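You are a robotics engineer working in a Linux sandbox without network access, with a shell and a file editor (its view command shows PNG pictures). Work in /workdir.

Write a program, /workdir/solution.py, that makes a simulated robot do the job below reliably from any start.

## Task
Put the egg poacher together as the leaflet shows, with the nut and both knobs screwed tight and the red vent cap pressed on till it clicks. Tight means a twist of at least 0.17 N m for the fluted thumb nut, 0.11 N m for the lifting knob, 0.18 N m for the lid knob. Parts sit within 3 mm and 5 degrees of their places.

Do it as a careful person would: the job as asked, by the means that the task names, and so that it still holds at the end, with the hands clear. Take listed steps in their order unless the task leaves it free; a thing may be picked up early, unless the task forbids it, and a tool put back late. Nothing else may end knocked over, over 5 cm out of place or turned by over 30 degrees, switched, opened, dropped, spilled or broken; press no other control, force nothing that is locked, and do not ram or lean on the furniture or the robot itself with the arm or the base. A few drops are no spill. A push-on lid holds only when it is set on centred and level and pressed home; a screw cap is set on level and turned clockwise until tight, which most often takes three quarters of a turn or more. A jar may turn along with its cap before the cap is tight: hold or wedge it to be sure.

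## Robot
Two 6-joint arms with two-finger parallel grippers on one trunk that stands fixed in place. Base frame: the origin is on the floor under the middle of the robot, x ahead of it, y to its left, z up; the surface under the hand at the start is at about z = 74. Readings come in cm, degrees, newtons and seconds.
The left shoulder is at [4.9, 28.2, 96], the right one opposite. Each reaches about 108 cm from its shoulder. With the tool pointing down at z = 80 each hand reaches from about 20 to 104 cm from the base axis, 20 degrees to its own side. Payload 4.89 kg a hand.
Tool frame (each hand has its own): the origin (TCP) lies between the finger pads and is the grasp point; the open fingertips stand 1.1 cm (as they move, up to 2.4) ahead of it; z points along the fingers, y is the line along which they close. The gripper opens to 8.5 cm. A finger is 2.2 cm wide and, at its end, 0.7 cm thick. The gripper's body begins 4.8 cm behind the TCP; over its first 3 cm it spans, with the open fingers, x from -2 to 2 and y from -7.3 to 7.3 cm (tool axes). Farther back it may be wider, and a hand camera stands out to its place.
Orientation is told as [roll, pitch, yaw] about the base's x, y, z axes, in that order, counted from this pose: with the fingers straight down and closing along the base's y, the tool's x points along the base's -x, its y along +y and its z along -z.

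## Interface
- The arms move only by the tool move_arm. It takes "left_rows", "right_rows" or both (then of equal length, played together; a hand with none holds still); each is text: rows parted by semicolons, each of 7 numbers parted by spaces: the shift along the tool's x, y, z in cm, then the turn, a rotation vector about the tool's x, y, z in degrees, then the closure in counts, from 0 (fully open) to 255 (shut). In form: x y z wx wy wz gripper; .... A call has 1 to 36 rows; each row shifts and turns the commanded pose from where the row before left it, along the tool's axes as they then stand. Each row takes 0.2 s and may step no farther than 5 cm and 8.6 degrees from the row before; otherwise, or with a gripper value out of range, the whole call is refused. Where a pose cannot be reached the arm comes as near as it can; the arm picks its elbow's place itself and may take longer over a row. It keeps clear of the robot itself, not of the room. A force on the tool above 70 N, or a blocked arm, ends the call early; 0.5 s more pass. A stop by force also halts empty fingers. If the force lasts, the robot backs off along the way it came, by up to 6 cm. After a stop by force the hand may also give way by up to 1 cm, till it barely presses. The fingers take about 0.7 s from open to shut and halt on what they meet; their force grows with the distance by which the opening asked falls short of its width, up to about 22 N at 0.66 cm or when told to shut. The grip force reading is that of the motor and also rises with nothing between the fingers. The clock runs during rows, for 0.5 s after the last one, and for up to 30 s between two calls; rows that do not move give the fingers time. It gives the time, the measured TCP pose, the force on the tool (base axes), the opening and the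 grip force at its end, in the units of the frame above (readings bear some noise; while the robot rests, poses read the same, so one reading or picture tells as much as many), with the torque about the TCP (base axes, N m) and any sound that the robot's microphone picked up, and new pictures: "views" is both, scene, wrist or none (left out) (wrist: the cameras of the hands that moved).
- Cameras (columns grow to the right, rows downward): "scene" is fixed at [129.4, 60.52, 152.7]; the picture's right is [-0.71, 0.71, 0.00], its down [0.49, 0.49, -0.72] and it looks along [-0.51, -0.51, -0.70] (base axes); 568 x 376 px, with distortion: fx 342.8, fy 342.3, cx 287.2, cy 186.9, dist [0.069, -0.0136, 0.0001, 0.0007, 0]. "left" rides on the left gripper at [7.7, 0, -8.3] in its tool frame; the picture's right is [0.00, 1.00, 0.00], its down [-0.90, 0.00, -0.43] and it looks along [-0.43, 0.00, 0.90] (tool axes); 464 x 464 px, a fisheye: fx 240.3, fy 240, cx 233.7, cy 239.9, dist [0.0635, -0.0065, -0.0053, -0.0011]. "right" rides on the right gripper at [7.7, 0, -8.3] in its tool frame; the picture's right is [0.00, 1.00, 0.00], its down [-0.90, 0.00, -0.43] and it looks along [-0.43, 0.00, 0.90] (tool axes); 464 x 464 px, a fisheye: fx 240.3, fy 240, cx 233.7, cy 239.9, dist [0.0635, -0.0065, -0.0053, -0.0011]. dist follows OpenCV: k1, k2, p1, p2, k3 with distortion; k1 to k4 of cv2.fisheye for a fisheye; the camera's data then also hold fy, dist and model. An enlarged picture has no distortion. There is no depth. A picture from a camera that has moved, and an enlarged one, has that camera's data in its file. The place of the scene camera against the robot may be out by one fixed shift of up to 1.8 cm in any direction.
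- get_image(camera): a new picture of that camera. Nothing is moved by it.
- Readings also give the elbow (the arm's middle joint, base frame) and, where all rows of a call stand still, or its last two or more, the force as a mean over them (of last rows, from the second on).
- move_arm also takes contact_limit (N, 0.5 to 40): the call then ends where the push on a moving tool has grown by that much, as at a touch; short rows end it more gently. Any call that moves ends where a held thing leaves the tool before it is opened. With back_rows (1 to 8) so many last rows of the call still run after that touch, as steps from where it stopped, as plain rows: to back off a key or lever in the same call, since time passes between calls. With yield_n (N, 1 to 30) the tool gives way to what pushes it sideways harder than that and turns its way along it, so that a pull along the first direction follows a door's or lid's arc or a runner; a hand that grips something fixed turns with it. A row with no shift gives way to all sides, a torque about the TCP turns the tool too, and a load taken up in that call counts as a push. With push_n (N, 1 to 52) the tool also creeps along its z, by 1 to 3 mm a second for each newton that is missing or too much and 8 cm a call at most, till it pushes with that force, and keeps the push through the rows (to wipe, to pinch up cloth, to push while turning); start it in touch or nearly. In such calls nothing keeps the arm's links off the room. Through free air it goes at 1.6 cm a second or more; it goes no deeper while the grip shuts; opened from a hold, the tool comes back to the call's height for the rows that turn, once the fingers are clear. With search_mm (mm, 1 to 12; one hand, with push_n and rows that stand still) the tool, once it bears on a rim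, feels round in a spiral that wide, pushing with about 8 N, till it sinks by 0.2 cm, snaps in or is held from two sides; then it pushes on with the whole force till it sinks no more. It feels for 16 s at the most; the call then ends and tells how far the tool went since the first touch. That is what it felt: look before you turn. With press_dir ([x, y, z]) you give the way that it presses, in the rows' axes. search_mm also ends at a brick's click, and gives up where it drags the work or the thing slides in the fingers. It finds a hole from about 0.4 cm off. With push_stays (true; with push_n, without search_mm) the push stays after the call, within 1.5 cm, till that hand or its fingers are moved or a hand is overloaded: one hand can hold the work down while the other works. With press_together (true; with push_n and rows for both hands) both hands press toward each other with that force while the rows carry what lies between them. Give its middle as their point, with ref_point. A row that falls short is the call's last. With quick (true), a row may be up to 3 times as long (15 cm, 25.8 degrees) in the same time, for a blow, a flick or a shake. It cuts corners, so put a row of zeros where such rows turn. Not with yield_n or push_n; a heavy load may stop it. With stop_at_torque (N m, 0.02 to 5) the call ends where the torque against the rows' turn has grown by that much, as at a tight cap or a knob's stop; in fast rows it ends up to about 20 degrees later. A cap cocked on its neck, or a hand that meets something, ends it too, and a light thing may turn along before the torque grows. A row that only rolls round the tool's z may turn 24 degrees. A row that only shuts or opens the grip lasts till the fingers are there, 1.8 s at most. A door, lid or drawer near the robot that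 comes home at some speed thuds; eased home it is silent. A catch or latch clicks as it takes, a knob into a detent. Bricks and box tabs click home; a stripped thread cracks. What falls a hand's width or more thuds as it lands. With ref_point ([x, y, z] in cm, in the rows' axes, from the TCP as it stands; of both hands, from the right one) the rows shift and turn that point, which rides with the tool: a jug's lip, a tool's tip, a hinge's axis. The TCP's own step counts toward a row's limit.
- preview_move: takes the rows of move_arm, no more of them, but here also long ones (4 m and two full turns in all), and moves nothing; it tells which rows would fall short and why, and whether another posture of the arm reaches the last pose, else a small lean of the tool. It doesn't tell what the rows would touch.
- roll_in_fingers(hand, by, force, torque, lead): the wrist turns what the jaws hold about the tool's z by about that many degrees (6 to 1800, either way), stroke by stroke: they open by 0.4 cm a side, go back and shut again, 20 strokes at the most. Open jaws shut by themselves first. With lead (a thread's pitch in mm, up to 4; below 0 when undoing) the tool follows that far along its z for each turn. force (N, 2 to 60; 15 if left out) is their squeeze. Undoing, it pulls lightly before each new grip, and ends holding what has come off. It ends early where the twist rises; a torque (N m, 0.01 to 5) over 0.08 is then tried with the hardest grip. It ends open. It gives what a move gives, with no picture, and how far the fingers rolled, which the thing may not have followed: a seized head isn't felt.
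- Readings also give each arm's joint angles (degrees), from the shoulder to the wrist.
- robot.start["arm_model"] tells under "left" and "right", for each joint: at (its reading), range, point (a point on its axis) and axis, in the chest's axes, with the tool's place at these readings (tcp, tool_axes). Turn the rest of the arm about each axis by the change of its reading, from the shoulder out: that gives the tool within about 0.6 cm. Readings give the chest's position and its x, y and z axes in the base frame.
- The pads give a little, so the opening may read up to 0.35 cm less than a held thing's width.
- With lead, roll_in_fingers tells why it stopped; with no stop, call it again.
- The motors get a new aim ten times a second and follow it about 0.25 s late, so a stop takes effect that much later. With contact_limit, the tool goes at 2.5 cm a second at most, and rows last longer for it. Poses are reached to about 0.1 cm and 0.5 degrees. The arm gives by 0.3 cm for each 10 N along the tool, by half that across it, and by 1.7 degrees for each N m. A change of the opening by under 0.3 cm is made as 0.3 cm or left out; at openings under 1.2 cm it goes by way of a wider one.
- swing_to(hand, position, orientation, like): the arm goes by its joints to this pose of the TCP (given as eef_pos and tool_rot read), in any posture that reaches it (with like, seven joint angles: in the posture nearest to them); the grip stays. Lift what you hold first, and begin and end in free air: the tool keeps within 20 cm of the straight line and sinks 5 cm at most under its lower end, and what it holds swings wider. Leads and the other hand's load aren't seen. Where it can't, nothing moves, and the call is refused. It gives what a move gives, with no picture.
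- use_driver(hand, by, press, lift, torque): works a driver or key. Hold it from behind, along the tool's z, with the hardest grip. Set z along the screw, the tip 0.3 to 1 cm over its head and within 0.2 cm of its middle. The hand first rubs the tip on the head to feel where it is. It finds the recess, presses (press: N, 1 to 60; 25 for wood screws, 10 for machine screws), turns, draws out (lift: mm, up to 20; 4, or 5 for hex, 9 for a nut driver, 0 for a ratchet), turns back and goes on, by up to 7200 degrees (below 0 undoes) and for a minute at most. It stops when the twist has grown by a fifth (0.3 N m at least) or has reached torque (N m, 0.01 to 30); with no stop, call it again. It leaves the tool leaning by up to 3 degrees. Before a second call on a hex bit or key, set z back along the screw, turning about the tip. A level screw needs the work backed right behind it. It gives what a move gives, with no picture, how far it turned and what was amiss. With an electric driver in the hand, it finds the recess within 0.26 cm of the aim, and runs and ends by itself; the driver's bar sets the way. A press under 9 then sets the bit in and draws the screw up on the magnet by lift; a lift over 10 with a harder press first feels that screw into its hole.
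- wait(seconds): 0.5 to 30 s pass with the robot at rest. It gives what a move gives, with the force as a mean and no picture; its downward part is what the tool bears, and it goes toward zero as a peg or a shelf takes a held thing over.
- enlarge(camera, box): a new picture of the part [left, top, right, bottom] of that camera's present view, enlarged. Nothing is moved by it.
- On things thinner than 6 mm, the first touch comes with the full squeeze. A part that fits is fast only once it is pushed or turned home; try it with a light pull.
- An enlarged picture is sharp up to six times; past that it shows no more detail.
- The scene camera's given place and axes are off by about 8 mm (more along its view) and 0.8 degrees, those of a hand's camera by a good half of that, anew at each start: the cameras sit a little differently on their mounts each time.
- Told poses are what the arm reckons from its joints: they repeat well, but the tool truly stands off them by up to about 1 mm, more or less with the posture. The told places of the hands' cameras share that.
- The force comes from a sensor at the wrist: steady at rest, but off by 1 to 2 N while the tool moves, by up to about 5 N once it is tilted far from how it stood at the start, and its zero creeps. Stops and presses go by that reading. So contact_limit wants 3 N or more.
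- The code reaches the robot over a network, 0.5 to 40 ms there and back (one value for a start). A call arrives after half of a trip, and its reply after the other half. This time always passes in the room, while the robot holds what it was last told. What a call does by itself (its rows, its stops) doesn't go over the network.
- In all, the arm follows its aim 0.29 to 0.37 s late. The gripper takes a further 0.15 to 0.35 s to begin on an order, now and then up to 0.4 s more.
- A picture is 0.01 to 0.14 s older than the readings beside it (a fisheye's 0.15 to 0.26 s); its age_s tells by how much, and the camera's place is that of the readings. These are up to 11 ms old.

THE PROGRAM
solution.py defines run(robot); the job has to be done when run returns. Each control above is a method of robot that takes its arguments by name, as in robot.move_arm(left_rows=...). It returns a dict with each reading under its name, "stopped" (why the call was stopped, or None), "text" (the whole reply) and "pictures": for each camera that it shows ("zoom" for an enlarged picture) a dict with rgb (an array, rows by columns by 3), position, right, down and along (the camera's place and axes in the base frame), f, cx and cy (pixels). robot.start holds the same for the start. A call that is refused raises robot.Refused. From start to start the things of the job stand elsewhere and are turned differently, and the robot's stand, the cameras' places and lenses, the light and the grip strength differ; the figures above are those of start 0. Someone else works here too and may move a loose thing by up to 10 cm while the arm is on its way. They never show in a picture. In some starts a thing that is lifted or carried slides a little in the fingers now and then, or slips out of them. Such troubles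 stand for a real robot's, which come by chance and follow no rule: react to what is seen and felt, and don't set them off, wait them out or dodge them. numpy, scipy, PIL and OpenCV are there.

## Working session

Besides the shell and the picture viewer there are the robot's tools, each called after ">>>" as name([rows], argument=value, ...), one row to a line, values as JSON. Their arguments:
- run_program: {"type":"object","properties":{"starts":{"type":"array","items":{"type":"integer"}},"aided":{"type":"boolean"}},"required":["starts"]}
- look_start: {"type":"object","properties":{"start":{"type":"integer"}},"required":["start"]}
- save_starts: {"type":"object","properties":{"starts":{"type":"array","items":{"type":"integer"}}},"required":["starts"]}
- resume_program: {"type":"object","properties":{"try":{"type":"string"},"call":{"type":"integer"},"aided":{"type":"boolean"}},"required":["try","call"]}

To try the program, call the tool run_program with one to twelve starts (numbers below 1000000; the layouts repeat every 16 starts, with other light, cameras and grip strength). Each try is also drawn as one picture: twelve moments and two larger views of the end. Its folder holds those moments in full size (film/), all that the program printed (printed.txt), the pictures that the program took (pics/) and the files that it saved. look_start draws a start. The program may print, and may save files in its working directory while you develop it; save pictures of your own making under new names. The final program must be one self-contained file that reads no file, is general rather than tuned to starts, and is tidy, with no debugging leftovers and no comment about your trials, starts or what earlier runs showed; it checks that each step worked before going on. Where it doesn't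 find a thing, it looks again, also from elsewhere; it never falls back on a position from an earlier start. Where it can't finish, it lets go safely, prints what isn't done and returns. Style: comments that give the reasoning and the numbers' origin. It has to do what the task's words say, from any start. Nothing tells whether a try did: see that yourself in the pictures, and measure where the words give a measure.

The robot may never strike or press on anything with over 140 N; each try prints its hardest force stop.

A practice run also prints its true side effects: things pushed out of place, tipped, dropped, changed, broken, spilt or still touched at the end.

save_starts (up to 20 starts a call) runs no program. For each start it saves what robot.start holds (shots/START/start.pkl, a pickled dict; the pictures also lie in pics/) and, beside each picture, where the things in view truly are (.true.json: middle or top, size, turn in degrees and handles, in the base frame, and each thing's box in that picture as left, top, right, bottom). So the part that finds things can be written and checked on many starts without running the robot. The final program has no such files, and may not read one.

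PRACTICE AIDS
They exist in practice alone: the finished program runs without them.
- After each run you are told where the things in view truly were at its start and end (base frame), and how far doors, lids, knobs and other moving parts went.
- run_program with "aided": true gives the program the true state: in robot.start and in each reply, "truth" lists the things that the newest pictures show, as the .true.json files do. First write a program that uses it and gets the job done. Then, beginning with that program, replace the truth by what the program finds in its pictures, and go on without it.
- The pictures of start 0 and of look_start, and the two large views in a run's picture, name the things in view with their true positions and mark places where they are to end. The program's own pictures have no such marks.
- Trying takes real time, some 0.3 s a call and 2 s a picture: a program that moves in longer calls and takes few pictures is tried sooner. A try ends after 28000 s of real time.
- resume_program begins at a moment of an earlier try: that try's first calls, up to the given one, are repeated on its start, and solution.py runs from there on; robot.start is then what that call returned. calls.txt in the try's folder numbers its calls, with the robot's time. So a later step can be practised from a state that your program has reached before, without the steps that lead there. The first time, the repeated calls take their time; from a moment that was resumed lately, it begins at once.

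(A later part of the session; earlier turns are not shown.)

```bash
cd /workdir; cat src/80_job.py
```

```text
# ----------------------------------------------------------------------------
# The job
# ----------------------------------------------------------------------------

# pitch (cm) is measured; tight (N m) is the task's. The trivet and the lid would
# turn along, so they are pressed down (N) while the thread runs and as it tightens.
Thread = namedtuple("Thread", "pitch tight running_push tightening_push")
# seats are poses in the frame of the part named by on. The part is brought in
# rise cm above its seat and can first touch entry cm above it. It is in if it
# comes to rest between the heights rests; a tapered cup then drops by itself.
Step = namedtuple("Step", "kind on seats rise entry rests thread", defaults=[(-0.25, 0.25), None])


def any_turn(x, z):
    return [level(x, 0, z, a) for a in ALL_ROUND]


CUP_STEP = Step(CUP, PLATE, [level(0, 0, -2.3, a) @ shift(HOLE_RING) for a in HOLES], 8.0, 3.2, (-0.25, 0.6))
STEPS = [
    Step(HANDLE, PAN, [HANDLE_SEAT], 4.5, 2.4),
    Step(NUT, PAN, any_turn(13.6, 6.2), 3.5, 0.8, (0.4, 1.0), Thread(0.11, 0.17, 2, 2)),
    Step(TRIVET, PAN, [level(0, 0, 0.4, a) for a in (0, 120, 240)], 8.5, 6.7),
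    Step(PLATE, TRIVET, [level(0, 0, 3.25, a) for a in (0, 90, 180, 270)], 5.5, 3.4),
    Step(LIFTING_KNOB, PLATE, any_turn(0, 1.85), 4.0, 0.8, (0.4, 1.0), Thread(0.12, 0.11, 8, 18)),
    CUP_STEP, CUP_STEP, CUP_STEP, CUP_STEP,
    Step(LID, PAN, [level(0, 0, 6.3, VENT)], 4.0, 0.9),
    Step(GUARD, LID, any_turn(0, 4.82), 5.0, 2.1),
    Step(LID_KNOB, LID, any_turn(0, 6.02), 4.0, 0.9, (0.3, 1.0), Thread(0.12, 0.18, 11, 24)),
    Step(CAP, LID, any_turn(6.0, 3.02), 4.0, 1.1, (-0.2, 0.45)),
]
STEP_OF = {step.kind: step for step in STEPS}
SEATED = 0.25            # cm; the task allows 0.3
MOST_SLIDE = 0.45        # cm; a part that has slid farther is set down and taken anew
MOST_SHIFT, MOST_TURN = 0.15, 2.5        # half of what the task allows
ROLL_A_ROW = 20          # degrees; 24 are allowed
HARD_GRIP = 3.0          # the cost from which a grip is so strained that the part is better swept nearer
ATTEMPTS = 14           # at one step, counting its checks
TABLE = 74.0             # the stated height; the survey measures it


class Fitter(Handler):
    def place_of(self, kind):
        """Where a part sits in the finished poacher."""
        step = STEP_OF.get(kind)
        return self.place_of(step.on) @ step.seats[0] if step else self.the(PAN).pose

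    def goal_of(self, step):
        poses = self.place_of(step.on) @ np.array(step.seats)
        taken = [rider.pose for rider in self.the(step.on).riders if rider.kind is step.kind]
        free = np.array([pose for pose in poses if all(flat_gap(pose, other) > 2 for other in taken)])
        return Goal(free, raised(free, step.rise), [g for g in step.kind.grips if g.fits], step.thread is not None)

    def shut_in(self, kind):
        """The loose parts that this one, in its place, would touch or make hard to grip."""
        later = self.supposing([p for p in self.parts if p.kind is not kind] + [Part(kind, self.place_of(kind))])
        for part in self.parts:
            if part.loose and part.kind is not kind:
                apart = later.the(kind).distance(apply(part.pose, part.kind.shape.corners)).min()
                if apart < 1.5 or (apart < 15 and later.ease(part) > max(2.5, self.ease(part) + 0.3)):
                    yield part

    def aside(self, part):
        return self.detour(part, part.pose, self.goal_of(STEP_OF[part.kind]))

    def next_move(self, parts, goal):
        """The next move that brings one of parts toward the goal: the part to move,
        the move, and whether it ends at the goal."""
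        moves = [(part, move, True) for part in parts if (move := self.direct(part, part.pose, goal))]
        moves = moves or [(part, move, False) for part in parts if (move := self.detour(part, part.pose, goal))]
        if moves:
            return min(moves, key=lambda option: option[1].cost)
        for other in sorted(self.parts, key=lambda other: flat_gap(other.pose, parts[0].pose)):
            if other.loose and other is not parts[0] and flat_gap(other.pose, parts[0].pose) < 30:
                without = self.supposing([part for part in self.parts if part is not other])
                if without.ease(parts[0]) < np.inf and (move := self.aside(other)):
                    return other, move, False
        return parts[0], self.stand(parts[0], self.takes(parts[0])), False

    def fetch(self, kind, goal):
        """Takes a part with a grip that suits the goal; gives the hand and the pose to go to."""
        for _ in range(8):
            self.put_right()
            part, move, final = self.next_move([part for part in self.parts if part.kind is kind and part.loose], goal)
            self.take(part, move.hand, move.grip)
            if final:
                return move.hand, move.goal
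            self.put_down(move.hand, move.goal)
        raise Trouble(f"the {kind.name} could not be brought within reach")

    def make_room(self, kind):
        """Moves away the loose parts that this one would shut in."""
        for part in list(self.shut_in(kind)):
            if move := self.aside(part):
                self.take(part, move.hand, move.grip)
                self.put_down(move.hand, move.goal)

    def sweep_in(self):
        """While the handle is still loose, pushes into reach with it what lies too far off."""
        for part in self.parts:
            while (part.loose and part.kind not in (HANDLE, TRIVET) and part.swept < 3
                   and self.ease_alone(part, part.pose) > HARD_GRIP and (goal := self.sweeps(part))):
                part.swept += 1
                hand, start = self.fetch(HANDLE, goal)
                stroke = goal.entries[self.goal_costs(hand, hand.part, hand.grip, goal).argmin()] @ inv(start)
                self.touch_down(hand, start)
                # It glides just over the table, so as to catch even a flat part.
                hand.line(raised(hand.pose, 0.12 - GIVE[2] * hand.push), still=1)
                hand.line(stroke @ hand.aim, 0.4, contact_limit=2 * TOUCH)
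                part.pose, part.lost = stroke @ part.pose, True
                hand.line(shift(*-0.15 * stroke[:3, 3]) @ raised(hand.aim, 0.3), 0.5)
                hand.line(hand.aim @ shift(z=-BACK_OFF))
                self.park(hand, False)
                self.put_right()

    def look_pose(self, hand, kind, hover):
        """From where the hand sees the seat. The handle hides the pins below it and
        the lid the whole pan, so these two are held to one side."""
        if kind is HANDLE:
            poses = np.array([hover @ shift(y=y) for y in (5, -5)])
        elif kind is LID:
            axis = level(*self.the(PAN).pose[:3, 3])
            aside = shift(*(-10 * hover[:3, 0] * [1, 1, 0] + 8 * UP)) @ hover
            poses = np.array([axis @ turn(z=a) @ inv(axis) @ aside for a in sorted(range(-180, 180, 30), key=abs)])
        else:
            return hover
        costs = self.pose_costs(hand, poses, hand.opening, [hand.part], self.load_of(hand))
        return poses[np.argmin(costs + 0.15 * np.arange(len(poses)))]

    def insert(self, hand, step, seat):
        """Lines the held part up with its seat by sight, and lowers it in. What
        catches on a rim is tried again, in the end a little to each side."""
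        kind, base = step.kind, self.the(step.on)
        for x, y in ((0, 0), (0, 0), (0.12, 0), (-0.12, 0), (0, 0.12), (0, -0.12)):
            self.travel(hand, self.look_pose(hand, kind, raised(base.pose @ seat @ hand.hold, step.rise)))
            if self.see_hold(hand) > MOST_SLIDE:
                raise Trouble(f"the {kind.name} has slid in the fingers")
            before = base.pose
            self.measure(hand, base, 1.0, 0, (base.pose @ seat)[:3, 3] + min(step.entry, 2.4) * UP)
            if kind is LID:      # the bit of rim in view only shows that the pan is still there
                base.move(before)
            goal = shift(x, y) @ base.pose @ seat
            if kind in (HANDLE, LID):
                self.travel(hand, raised(goal @ hand.hold, step.rise))
            left = self.lower(hand, goal, step.entry + 0.4)
            # A long part that catches at one end swings in the fingers before the push grows.
            swung = kind.shape.radius > 3 and MOST_SLIDE < self.see_hold(hand) < np.inf
            if step.rests[0] < left < step.rests[1] and not swung:
                return
            hand.line(raised(hand.pose, step.rise - left), 0.5)
            if swung:
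                raise Trouble(f"the {kind.name} caught and swung in the fingers")
        raise Trouble(f"the {kind.name} does not go in")

    def free_roll(self, hand, way):
        """How far the wrist can roll from here, clockwise (way 1) or back (-1)."""
        angles = np.arange(5, 340, 5)
        poses = np.array([hand.aim @ turn(z=way * a) for a in angles])
        q, ok = hand.arm.solve(poses)
        # Where the arm has little room already, it is enough not to lose any.
        room = self.arm_room(hand, q, hand.grip.opening, [hand.part])
        ok &= room > min(LEAST_ROOM, room[0] - 0.1)
        return 5 * int(np.argmin(np.r_[ok, False]))

    def regrip(self, hand, tool):
        """Opens, rolls back as far as the wrist can by whole flats, and shuts again about tool."""
        period = hand.part.kind.period or 5
        unloaded = raised(hand.aim, GIVE[2] * hand.push)
        hand.play([unloaded])
        hand.move_fingers(hand.grip.opening)
        hand.tare = None
        angle = self.free_roll(hand, -1) // period * period
        rows = math.ceil(angle / ROLL_A_ROW)
        hand.play([hand.aim @ turn(z=-angle * k / rows) for k in range(1, rows + 1)], still=1)
        hand.settle(tool_pose(tool, yaw_of(hand.pose)))
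        hand.tare, zero = hand.force, hand.torque[2]
        hand.move_fingers(0)
        self.check_hold(hand)
        return zero

    def start_thread(self, hand, thread):
        """The first stroke goes about the part's own axis, however it lies in the fingers."""
        axis = level(*hand.held_pose[:3, 3])
        first = raised(hand.aim, GIVE[2] * (hand.push - min(thread.running_push, 5)))
        angles = np.arange(8, self.free_roll(hand, 1), 8)
        hand.play([first] + [axis @ level(0, 0, -thread.pitch * a / 360, -a) @ inv(axis) @ first for a in angles],
                  stop_at_torque=0.12)
        self.check_hold(hand)

    def screw(self, hand, thread):
        """Runs the held nut or knob down its thread, stroke by stroke, and tightens it."""
        part, lift = hand.part, hand.grip.hold[2, 3]
        x, y, height = hand.held_pose[:3, 3] + lift * UP
        home = (part.base.pose @ part.seat)[2, 3] + lift
        hand.hold = hand.grip.hold
        # Every thread is home within seven turns.
        for _ in range(16):
            zero = self.regrip(hand, (x, y, max(height, home)))
            pressed = raised(hand.aim, -GIVE[2] * thread.running_push)
            angle = self.free_roll(hand, 1)
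            angles = np.linspace(0, angle, math.ceil(angle / ROLL_A_ROW) + 1)
            reply = hand.play([pressed] + [pressed @ level(0, 0, thread.pitch * a / 360, a) for a in angles],
                              stop_at_torque=min(0.65 * thread.tight, 0.09))
            height = hand.pose[2, 3]
            if reply["stopped"] or height < home + 0.05:
                if self.free_roll(hand, 1) < 45:
                    zero = self.regrip(hand, (x, y, max(height, home)))
                if self.tighten(hand, thread, zero):
                    if height > home + SEATED + 0.1:
                        self.unscrew(hand, thread)
                        raise Trouble(f"the {part.kind.name} was stuck above its seat")
                    part.fast = True
                    return
        raise Trouble(f"the {part.kind.name} does not get tight")

    def unscrew(self, hand, thread):
        """Turns the held nut or knob back till it comes off."""
        hand.play([raised(hand.aim, GIVE[2] * hand.push)])
        hand.tare = None
        for _ in range(2):
            hand.call("roll_in_fingers", hand=hand.name, by=-1800, lead=-10 * thread.pitch, force=30)
            if hand.opening < hand.grip.width + 0.3:
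                hand.part.part_from_base()
                hand.line(raised(hand.pose, 3), 0.5)
                return

    def tighten(self, hand, thread, zero):
        """Turns on by small steps, reading the twist at rest, till it is well over
        the task's figure: the reading is uncertain by 0.03 N m."""
        aim = raised(hand.aim, GIVE[2] * (hand.push - thread.tightening_push))
        twists = []
        for angle in range(0, 42, 3):
            hand.play([aim @ turn(z=angle)], still=2)
            twists.append(hand.torque[2] - zero)
            if twists[-1] > thread.tight + 0.06:
                return True
        if hand.part.kind is NUT and max(twists) > 0.1:
            # The fingers slip on the nut at about this twist; this control squeezes harder.
            hand.play([raised(hand.aim, GIVE[2] * hand.push)])
            hand.heard, hand.tare = "", None
            hand.call("roll_in_fingers", hand=hand.name, by=120, lead=10 * thread.pitch, torque=thread.tight + 0.08)
            hand.tare = hand.force
            return "torque asked for" in hand.heard
        return max(twists) > thread.tight + 0.035

    def press_cap(self, cap):
        """Presses the cap home with the shut fingertips, harder by steps, till it snaps on."""
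        tip = cap.pose[:3, 3] + (tip_ahead(0) + CAP.shape.corners[:, 2].max()) * UP
        tools = np.array([tool_pose(tip, yaw) for yaw in ALL_ROUND])
        options = [(cost + gap(hand.pose, tool)[1] / 200 + flat_gap(hand.pose, tool) / 50, hand, tool)
                   for hand in self.hands for cost, tool in zip(self.pose_costs(hand, tools, 0, [cap]), tools)]
        _, hand, tool = min(options, key=lambda option: option[0])
        self.travel(hand, raised(tool, 4), 0)
        hand.settle(raised(tool, 1.8))
        hand.tare, hand.heard = hand.force, ""
        hand.line(raised(tool, -0.2), 0.1, contact_limit=TOUCH)
        # Push fits take up to 45 N, so a cap that bears more without a sound is on already.
        for _ in range(10):
            cap.fast = "snap" in hand.heard or "click" in hand.heard or hand.push > 48
            if cap.fast or hand.pose[2, 3] < tool[2, 3] - 0.6:
                break
            hand.line(raised(hand.aim, -GIVE[2] * min(10, 53 - hand.push)), 0.1, still=2)
        cap.fast &= abs(hand.pose[2, 3] - tool[2, 3]) < SEATED + 0.1
        hand.line(raised(hand.pose, 4), 0.4)
        hand.tare = None

    def install(self, step):
        """Brings a part to its place and leaves it there."""
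        if step.kind is HANDLE:
            self.sweep_in()
        if step.kind in (HANDLE, LID):
            self.make_room(step.kind)
        hand, place = self.fetch(step.kind, self.goal_of(step))
        part, base, seat = hand.part, self.the(step.on), inv(self.place_of(step.on)) @ place
        self.insert(hand, step, seat)
        part.join(base, seat if step.kind is CUP else step.seats[0])
        if step.thread:
            self.start_thread(hand, step.thread)
            self.screw(hand, step.thread)
        self.leave_seated(hand)

    def leave_seated(self, hand):
        part = hand.part
        self.let_go(hand, raised(hand.pose, BACK_OFF))
        part.pose = part.base.pose @ part.seat

    def best_grip(self, part, poses, spins=False):
        """The hand and grip that can take a seated part through these poses."""
        goal = Goal(poses, raised(poses, BACK_OFF), [g for g in part.kind.grips if g.fits and g.cost < 0.8], spins)
        options = [(self.goal_costs(hand, part, grip, goal).max() + grip.cost + flat_gap(hand.pose, part.pose) / 50, hand, grip)
                   for hand in self.hands for grip in goal.grips]
        cost, hand, grip = min(options, key=lambda option: option[0])
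        if cost == np.inf:
            raise Trouble(f"the {part.kind.name} can't be gripped where it sits")
        return hand, grip

    def finish(self, part):
        """Makes sure that a part sits as it should, and puts right what doesn't."""
        thread = STEP_OF[part.kind].thread
        for _ in range(5):
            correction = self.inspect(part)
            if thread and not part.fast:
                hand, grip = self.best_grip(part, part.pose[None], True)
                self.seize(part, hand, grip)
                hand.tare = hand.force
                self.screw(hand, thread)
                self.leave_seated(hand)
            elif part.kind is CAP and not part.fast:
                self.press_cap(part)
            elif correction:
                self.adjust(part, correction)
            else:
                part.checked = True
                return
        raise Trouble(f"the {part.kind.name} does not sit as it should")

    def inspect(self, part):
        """Looks at a fitted part from above. Gives the shift and turn that would set
        it straight, or None if it is. With a knob that is the part which it holds
        fast: tightening may have turned that along."""
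        kind, base, pan = part.kind, part.base, self.the(PAN)
        judged = base if kind in (LIFTING_KNOB, LID_KNOB) else part
        point = judged.middle if kind is HANDLE else np.r_[judged.pose[:2, 3], judged.middle[2]]
        hand = self.go_to_see(point, 20 + judged.kind.shape.radius)
        if self.the(LID).loose:
            self.measure(hand, pan, 1.0)
        if base is not pan:
            self.measure(hand, base, 1.0, 180 * (judged is base))
        if kind is CUP and self.correction(base):      # the cup has turned the plate
            self.the(LIFTING_KNOB).checked = False
        pose, share = locate(kind, self.views_of(hand, part, 1.0), part.pose, 0.8, 180 if STEP_OF[kind].thread else 10)
        if share > least_share(kind) and flat_gap(pose, base.pose @ part.seat) < 0.5:
            part.pose = pose
        elif kind is CAP or not part.fast:             # a tight thread has been felt, and needs no picture
            part.part_from_base()
            part.lost = True
            raise Trouble(f"the {kind.name} is not in its place")
        if kind is NUT:
            pan.look = HANDLED_PAN
        if kind in (TRIVET, PLATE, CUP):
            return self.correction(part, base.pose @ part.seat, kind is TRIVET)
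        return self.correction(base) if judged is base else None

    def correction(self, part, place=None, shifts=True):
        """The shift and turn that bring a part to its place, or None if they are small.
        A part that hangs in a hole or on a stud can only be turned."""
        place = self.place_of(part.kind) if place is None else place
        off = (place - part.pose)[:2, 3] * shifts
        angle = wrap(yaw_of(place) - yaw_of(part.pose), part.kind.period)
        return (off, angle) if abs(angle) > MOST_TURN or np.linalg.norm(off) > MOST_SHIFT else None

    def adjust(self, part, correction):
        """Grips a seated part, lifts it a little with what hangs on it, and sets it straight."""
        off, angle = correction
        shares = np.linspace(0, 1, math.ceil(abs(angle) / 15) + 2)
        poses = np.array([shift(*off * k) @ part.pose @ turn(z=angle * k) for k in shares])
        hand, grip = self.best_grip(part, poses)
        tools = poses @ grip.hold
        self.travel(hand, tools[0] @ shift(z=-BACK_OFF), grip.opening)
        self.grasp(hand, part, grip, tools[0])
        lifted = raised(tools, 0.25)
        hand.line(lifted[0], 0.1)
        hand.play([pose for a, b in zip(lifted, lifted[1:]) for pose in straight(a, b, 0.1, 5)], still=1)
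        hand.line(tools[-1], 0.1, still=1, contact_limit=TOUCH + 2)
        hand.move_fingers(grip.opening)
        hand.line(raised(hand.pose, BACK_OFF), 0.8)
        judged = part.base if STEP_OF[part.kind].thread else part
        judged.move(poses[-1] @ inv(part.pose) @ judged.pose)

    def to_do(self):
        """The leaflet's steps whose parts have not been seen to sit as they should, each with its part if it is on."""
        joined, steps = [part for part in self.parts if part.base], []
        for step in STEPS:
            part = next((part for part in joined if part.kind is step.kind), None)
            joined = [other for other in joined if other is not part]
            steps += [(step, part)] * (part is None or not part.checked)
        return steps

    def assemble(self):
        """Works through the leaflet; after any trouble it takes up the first open step again."""
        attempts, fewest = 0, len(STEPS)
        while steps := self.to_do():
            if len(steps) < fewest:
                attempts, fewest = 0, len(steps)
            (step, part), attempts = steps[0], attempts + 1
            if attempts > ATTEMPTS:
                raise Trouble(f"the {step.kind.name} could not be fitted")
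            try:
                self.put_right()
                self.finish(part) if part and part.base else self.install(step)
            except Trouble as trouble:
                print(f"Trying again, since {trouble}.")

    def clear_hands(self):
        """Lets go of what is still held, and takes the hands away."""
        for hand in self.hands:
            try:
                self.empty(hand)
                self.rest(hand)
            except Trouble:
                hand.line(hand.aim @ shift(z=-2 * BACK_OFF), contact_limit=2 * TOUCH)


def run(robot):
    fitter = Fitter([Hand(robot, name) for name in ("left", "right")], TABLE)
    try:
        fitter.survey()
        fitter.assemble()
        print("The egg poacher is put together.")
    except Trouble as trouble:
        print(f"Stopped, since {trouble}. Not done:", ", ".join(step.kind.name for step, _ in fitter.to_do()))
    fitter.clear_hands()
```

```bash
cd /workdir; for f in hook st tr x9 ed; do echo "=== $f"; cat dev/$f.py; done; cat dev/lg.sh; cat dev/c0.py; ls runs | tail -20; nproc
```

```text
=== hook

# ======================= DEV HOOK =======================
import sys, os, pickle, json, time
class Tap:
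    def __init__(s, robot):
        s.r = robot; s.start = robot.start; s.Refused = robot.Refused; s.n = 0; s.log = open('log.txt', 'w', buffering=1); s.t = 0; s.rec = []
    def __getattr__(s, name):
        def f(**k):
            t0 = time.time()
            r = getattr(s.r, name)(**k); s.n += 1; s.t = r.get('t', s.t); s.last = r
            h = k.get('hand') or ('left' if 'left_rows' in k else 'right' if 'right_rows' in k else None)
            o = {a: b for a, b in k.items() if not a.endswith('_rows')}
            n = len(k[h + '_rows'].split(';')) if name == 'move_arm' else ''
            x = ''
            if h: x = f"{h[0]} p{r[h+'_eef_pos']} r{r[h+'_tool_rot']} F{r[h+'_contact_force']} T{r[h+'_wrist_torque']} op{r[h+'_opening']}".replace(', ', ' ')
            extra = ''
            if name not in ('enlarge', 'get_image'):
                extra = ' | '.join(l for l in r['text'].split('\n') if l and not l.startswith(('left joints','right joints','left_', 'right_', 't:', 'chest', 'truth')))[:400]
            say(f"  #{s.n} t{s.t} {name}{n} {o or ''} {x} {extra}")
            s.rec.append((name, k, {a: ({c: {d: e for d, e in p.items() if d != 'rgb'} for c, p in b.items()} if a == 'pictures' else b) for a, b in r.items()}))
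            return r
        return f
def say(*a):
    print(*a, file=TAP.log)
def pp(T): return f"({T[0,3]:.2f} {T[1,3]:.2f} {T[2,3]:.2f} y{yaw_of(T):.1f} t{tilt_of(T):.1f})"
def p6(T): return '[' + ' '.join(f'{v:.2f}' for v in six_of(T)) + ']'
KIND = {'poacher pan':PAN,'pan handle':HANDLE,'three-armed trivet':TRIVET,'cup plate':PLATE,'poaching cup':CUP,'poacher lid':LID,'finger guard':GUARD,'fluted thumb nut':NUT,'lifting knob':LIFTING_KNOB,'lid knob':LID_KNOB,'vent cap':CAP,'leaflet':LEAFLET}
def true_pose(t):
    k=KIND[t['name']];T=level(t['centre'][0],t['centre'][1],t['foot_top_z'][0],t['yaw'])
    if k is PAN: return T@shift(-2.8)
    if k is HANDLE: return T@shift(-7.8)
    if k is TRIVET: return T@shift(0,-1.98)
    if k is LID: return T@turn(z=-90)
    if k is LEAFLET: return T@turn(z=-90)@shift(9.55)
    if k is LIFTING_KNOB: return T@turn(z=30)
    return T
def overlay(view, items, tag):
    im = cv2.convertScaleAbs(np.ascontiguousarray(view.rgb[:, :, ::-1]), alpha=1.3)
    for (shape, pose), col in zip(items, [(0,255,0),(255,0,255),(255,255,0),(0,255,255)]*4):
        for u in view.outline(shape, pose, 300)[1]: im[int(round(u[1])), int(round(u[0]))] = col
    cv2.putText(im, tag, (3, 14), 0, 0.5, (0, 255, 255), 1)
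    cv2.imwrite(f'ov_{TAP.n:03d}_{tag.split()[0]}.jpg', im)
=== st
import pickle
ALLK=[*COUNTS,LEAFLET,HANDLED_PAN,UNSEEN]
class _P(pickle.Pickler):
    def persistent_id(s,o):
        if isinstance(o,Kind): return ('k',ALLK.index(o))
        if type(o).__name__=='Tap': return ('r',0)
        if isinstance(o,type) and globals().get(o.__name__) is o and o.__module__==Kind.__module__: return ('c',o.__name__)
def dump(o,f): _P(open(f,'wb')).dump(o)
def undump(f,robot=None):
    class U(pickle.Unpickler):
        def persistent_load(s,p): return ALLK[p[1]] if p[0]=='k' else robot if p[0]=='r' else globals()[p[1]]
    return U(open(f,'rb')).load()
=== tr
# tracing of the real program (dev only)
def wrapm(cls,name,before=None,after=None):
    f=getattr(cls,name)
    def g(self,*a,**k):
        if before: say(before(self,*a,**k))
        t0=time.time()
        try: r=f(self,*a,**k)
        except Trouble as e:
            if not getattr(e,'said',0): say('TROUBLE in',name,':',e);e.said=1
            raise
        if after: say(after(self,r,*a,**k),f'({time.time()-t0:.0f}s)')
        return r
    setattr(cls,name,g)
_locate=locate
def locate(kind,views,pose,span,sweep=0.0,sigma=UPRIGHT):
    p,sh=_locate(kind,views,pose,span,sweep,sigma)
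    who=sys._getframe(1).f_code.co_name
    if who=='measure': who=sys._getframe(2).f_code.co_name
    if who not in('identify','survey'):
        say('see',who,kind.name,pp(p),'moved',p6(inv(pose)@p),f'share {sh:.2f}')
        for i,v in enumerate(views): overlay(v,[(kind.shape,p)],f'{who}{i} {kind.name} {sh:.2f}')
    return p,sh
wrapm(Fitter,'survey',after=lambda W,r:f'SURVEY table {W.table:.2f} '+'; '.join(p.kind.name+pp(p.pose) for p in W.parts)+' mounts '+' '.join(p6(h.mount) for h in W.hands))
wrapm(Fitter,'scan',after=lambda W,r,*a:'scan '+' '.join(f'{f.part.kind.name}{pp(f.part.pose)}{f.merit:.2f}' for f in r))
wrapm(Fitter,'take',lambda W,p,h,g:f'TAKE {p.kind.name} {pp(p.pose)} {h.name} lean {180-tilt_of(p.pose@g.hold):.0f} cost {g.cost:.1f} width {g.width} fits {g.fits}',lambda W,r,p,h,g:'hold vs grip '+p6(inv(g.hold)@h.hold)+' bias '+p6(h.bias))
wrapm(Fitter,'inspect',after=lambda W,r,p:f'INSPECT {p.kind.name} {p6(inv(p.base.pose@p.seat)@p.pose)} -> {r}');wrapm(Fitter,'adjust',lambda W,h,s:'ADJUST');wrapm(Fitter,'find_pan_again',lambda W:'FIND PAN')
wrapm(Fitter,'see_hold',after=lambda W,r,h:f'slid {r:.2f} hold vs grip '+p6(inv(h.grip.hold)@h.hold))
wrapm(Fitter,'put_down',lambda W,h,p,*a:f'PUT {h.part.kind.name} {pp(p)} {h.name} lean {180-tilt_of(p@h.hold):.0f}')
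wrapm(Fitter,'lower',after=lambda W,r,h,*a:f'LOWERED {h.part.kind.name} left {r:.2f} push {h.push:.1f}')
wrapm(Fitter,'screw',lambda W,h,*a:'SCREW')
wrapm(Fitter,'tighten',lambda W,h,t,z:f'TIGHTEN zero {z}',lambda W,r,*a:f'TIGHT {r}')
wrapm(Fitter,'find_again',lambda W,p:f'FIND {p.kind.name}',lambda W,r,p:f'FOUND {pp(p.pose)}')
wrapm(Fitter,'fetch');wrapm(Fitter,'insert');wrapm(Fitter,'press_cap',lambda *a:'PRESS',lambda W,r,c:f'PRESSED {c.fast}');wrapm(Fitter,'finish');wrapm(Fitter,'put_right')
wrapm(Fitter,'clues',after=lambda W,r,*a:'CLUES '+' '.join(f'{x.middle.round(1)}{x.span}' for x in r))
wrapm(Fitter,'hint',after=lambda W,r,*a:f'hint {pp(r.pose)} {r.share:.2f}')
wrapm(Fitter,'examine',lambda W,p,h:'EXAMINE '+pp(h.pose),lambda W,r,p,*a:f'EXAMINED {r} {pp(p.pose)} fallen {p.fallen}')
wrapm(Fitter,'sweeps',lambda W,p:f'SWEEPS {p.kind.name} {pp(p.pose)}',lambda W,r,p:f'strokes {r and len(r.poses)}')
wrapm(Fitter,'stand',after=lambda W,r,p,t:f'STAND {len(t)} takes, cost {r.cost:.1f} {pp(r.goal)}')
wrapm(Fitter,'unscrew',lambda *a:'UNSCREW');wrapm(Fitter,'install');wrapm(Fitter,'clear_hands',lambda W:'CLEAR')
_ev=evidence
def evidence(shape,views,pose):
    r=_ev(shape,views,pose);say(f'    ev {pp(pose)} {r[0]:.0f} {r[1]:.2f}');return r
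_do=Fitter.install
def do_step(W,step):
    say('STEP',sum(p.base is not None for p in W.parts),step.kind.name,'call',TAP.n,'t',TAP.t)
    return _do(W,step)
Fitter.install=do_step
_pr=Fitter.put_right
def put_right(W):
    if sys._getframe(1).f_code.co_name=='assemble' or any(p.lost for p in W.parts): dump(W,f'state_{TAP.n}.pkl')
    return _pr(W)
Fitter.put_right=put_right
_run=run
def run(robot):
    global TAP
    TAP=robot=Tap(robot)
    if 'arm_model' not in robot.start or robot.start['t']>0:
        f=open('/workdir/dev/resume.txt').read().split()[0];TAP.n=int(f.split('_')[-1][:-4])
        W=undump('/workdir/runs/'+f,robot)
        try: W.assemble();print('assembled')
        except Trouble as e: print('Stopped',e)
        W.clear_hands()
    else: _run(robot)
=== x9

# drop test: drop each part, try to find it; save what was seen
NAME={v:k for k,v in KIND.items()}
def truths(kind):
    return [(t['centre'],t.get('tilt'),t['yaw'],t['foot_top_z']) for t in TAP.last.get('truth',[]) if t['name']==NAME[kind]]
def slim(v):
    v=copy.copy(v);v.__dict__.pop('tones',None);return v
_ex=Fitter.examine
def examine(W,part,hint):
    got=[];vo=W.views_of
    def v2(*a):
        r=vo(*a);got.extend(r);return r
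    W.views_of=v2
    try: r=_ex(W,part,hint)
    finally: del W.views_of
    say('TRUTH',[t for t in truths(part.kind) if part.kind is not CUP or math.dist(t[0],part.middle)<5])
    dump((W,part,hint._replace(view=slim(hint.view)),[slim(v) for v in got],r,truths(part.kind)),f'case_{TAP.n}.pkl')
    return r
Fitter.examine=examine
_cl=Fitter.clues
def clues(W,view,part,last):
    dump((W,slim(view),part,last,truths(part.kind)),f'wide_{TAP.n}.pkl')
    return _cl(W,view,part,last)
Fitter.clues=clues
_se=Fitter.searching
Fitter.searching=lambda W,p:itertools.islice(_se(W,p),2)
def drop(W,part,over,lean,rng):
    moves=W.takes(part);m=moves[0];h=m.hand
    W.take(part,h,m.grip)
    for _ in range(200):
        if over is None:
            pl=[p for p in W.free_places(part,part.pose) if p[2].max()>5] or W.free_places(part,part.pose);xy=pl[rng.integers(len(pl))][0];z=W.table+8
        else: xy=over[:2,3]+rng.uniform(-7,7,2);z=over[2,3]+2
        T=shift(*xy,z)@level(0,0,0,rng.uniform(0,360))@turn(*(lean*h.grip.hold[:3,1]*rng.choice([-1,1])))@shift(*-part.kind.shape.middle[:2])
        T=raised(T,z-part.kind.shape.lowest(T))
        if W.pose_costs(h,(T@h.hold)[None],FULL_OPENING,[part],W.load_of(h))[0]<1: break
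    else: say('no drop pose');T=h.held_pose
    W.travel(h,T@h.hold);h.move_fingers(FULL_OPENING);h.move_fingers(0);say('DROPPED',part.kind.name,pp(T))
    try: W.check_hold(h)
    except Trouble: pass
def assemble(W):
    rng=np.random.default_rng(int(W.the(PAN).pose[0,3]*10));W.random=rng
    for kind,over,lean in PLAN:
        part=min((p for p in W.parts if p.kind is kind and not p.fallen),key=W.ease)
        say('STEP',0,'DROP',kind.name,over and over.name,lean)
        if W.ease(part)>3: continue
        try:
            drop(W,part,over and raised(W.the(over).pose,8),lean,rng)
            for k in range(3):
                try: W.put_right();say('RECOVERED',kind.name,pp(part.pose),truths(kind));break
                except Trouble as e:
                    if 'not found' in str(e) or k==2: raise
        except Trouble as e:
            say('GAVE UP',kind.name,e,truths(kind))
            for h in W.hands:
                if h.part: h.move_fingers(FULL_OPENING);h.part=None
            part.lost=part.fallen=False
            t=truths(kind)
            if t and kind is not CUP: part.pose=level(*t[0][0][:2],W.table)
Fitter.assemble=assemble
PLAN=[(CAP,None,60),(NUT,None,60),(LIFTING_KNOB,None,60),(LID_KNOB,None,60),(CAP,None,20),(NUT,None,20),(LID_KNOB,None,0),(CUP,None,45),(NUT,PAN,0),(HANDLE,PAN,0),(TRIVET,PAN,0),(LID,PAN,0)]
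=== ed
import os
os.chdir('/workdir')
def sub(p,a,b,new):
    s=open(p).read();i=s.index(a);j=s.index(b,i) if b else len(s)
    open(p,'w').write(s[:i]+new+s[j:])
def rep(p,a,b):
    s=open(p).read();assert s.count(a)==1,(p,a,s.count(a));open(p,'w').write(s.replace(a,b))
#!/bin/bash
# lg.sh run from to : trace lines between STEP from and STEP to
awk -v a="$2" -v b="$3" '/^STEP/{s=$2+0; on=(s>=a&&s<=b)} on' /workdir/runs/$1/log.txt | if [ -z "$4" ]; then grep -v "^  #"; else grep -v "enlarge\|get_image"; fi | cut -c1-${W:-170}
exec(open('/workdir/dev/lib.py').read())
exec(open('/workdir/dev/st.py').read())
import time
def pp(T): return f"({T[0,3]:.2f} {T[1,3]:.2f} {T[2,3]:.2f} y{yaw_of(T):.1f} t{tilt_of(T):.1f})"
def crop(v,shape,pose,size=440,r=2.6,dr=True):
    c=v.pixels(apply(pose,shape.middle));h=r/v.pixel_size(apply(pose,shape.middle));k=size/2/h
    M=np.array([[k,0,size/2-k*c[0]],[0,k,size/2-k*c[1]]])
    im=cv2.warpAffine(cv2.convertScaleAbs(np.ascontiguousarray(v.rgb[:,:,::-1]),alpha=1.2),M,(size,size),flags=cv2.INTER_CUBIC)
    if dr:
        for u in v.outline(shape,pose,500)[1]: cv2.circle(im,tuple(np.rint(M@[*u,1]).astype(int)),1,(0,255,0),-1)
    return im
def wides(name=None):
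    for f in sorted(glob.glob('/workdir/runs/*/wide_*.pkl'),key=lambda f:(f.split('/')[-2],int(f.split('_')[-1][:-4]))):
        W,view,part,last,tr=undump(f)
        if name in (None,part.kind.name) and tr and tr[0][0][2]>70: yield f[14:],W,view,part,last,tr
017_start30
018_start32
018_start33
018_start34
018_start35
018_start36
018_start46
019_start37
019_start38
019_start43
019_start45
021_start36
021_start37
021_start38
022_start10
022_start6
023_start14
023_start8
024_start24
024_start30
2
```

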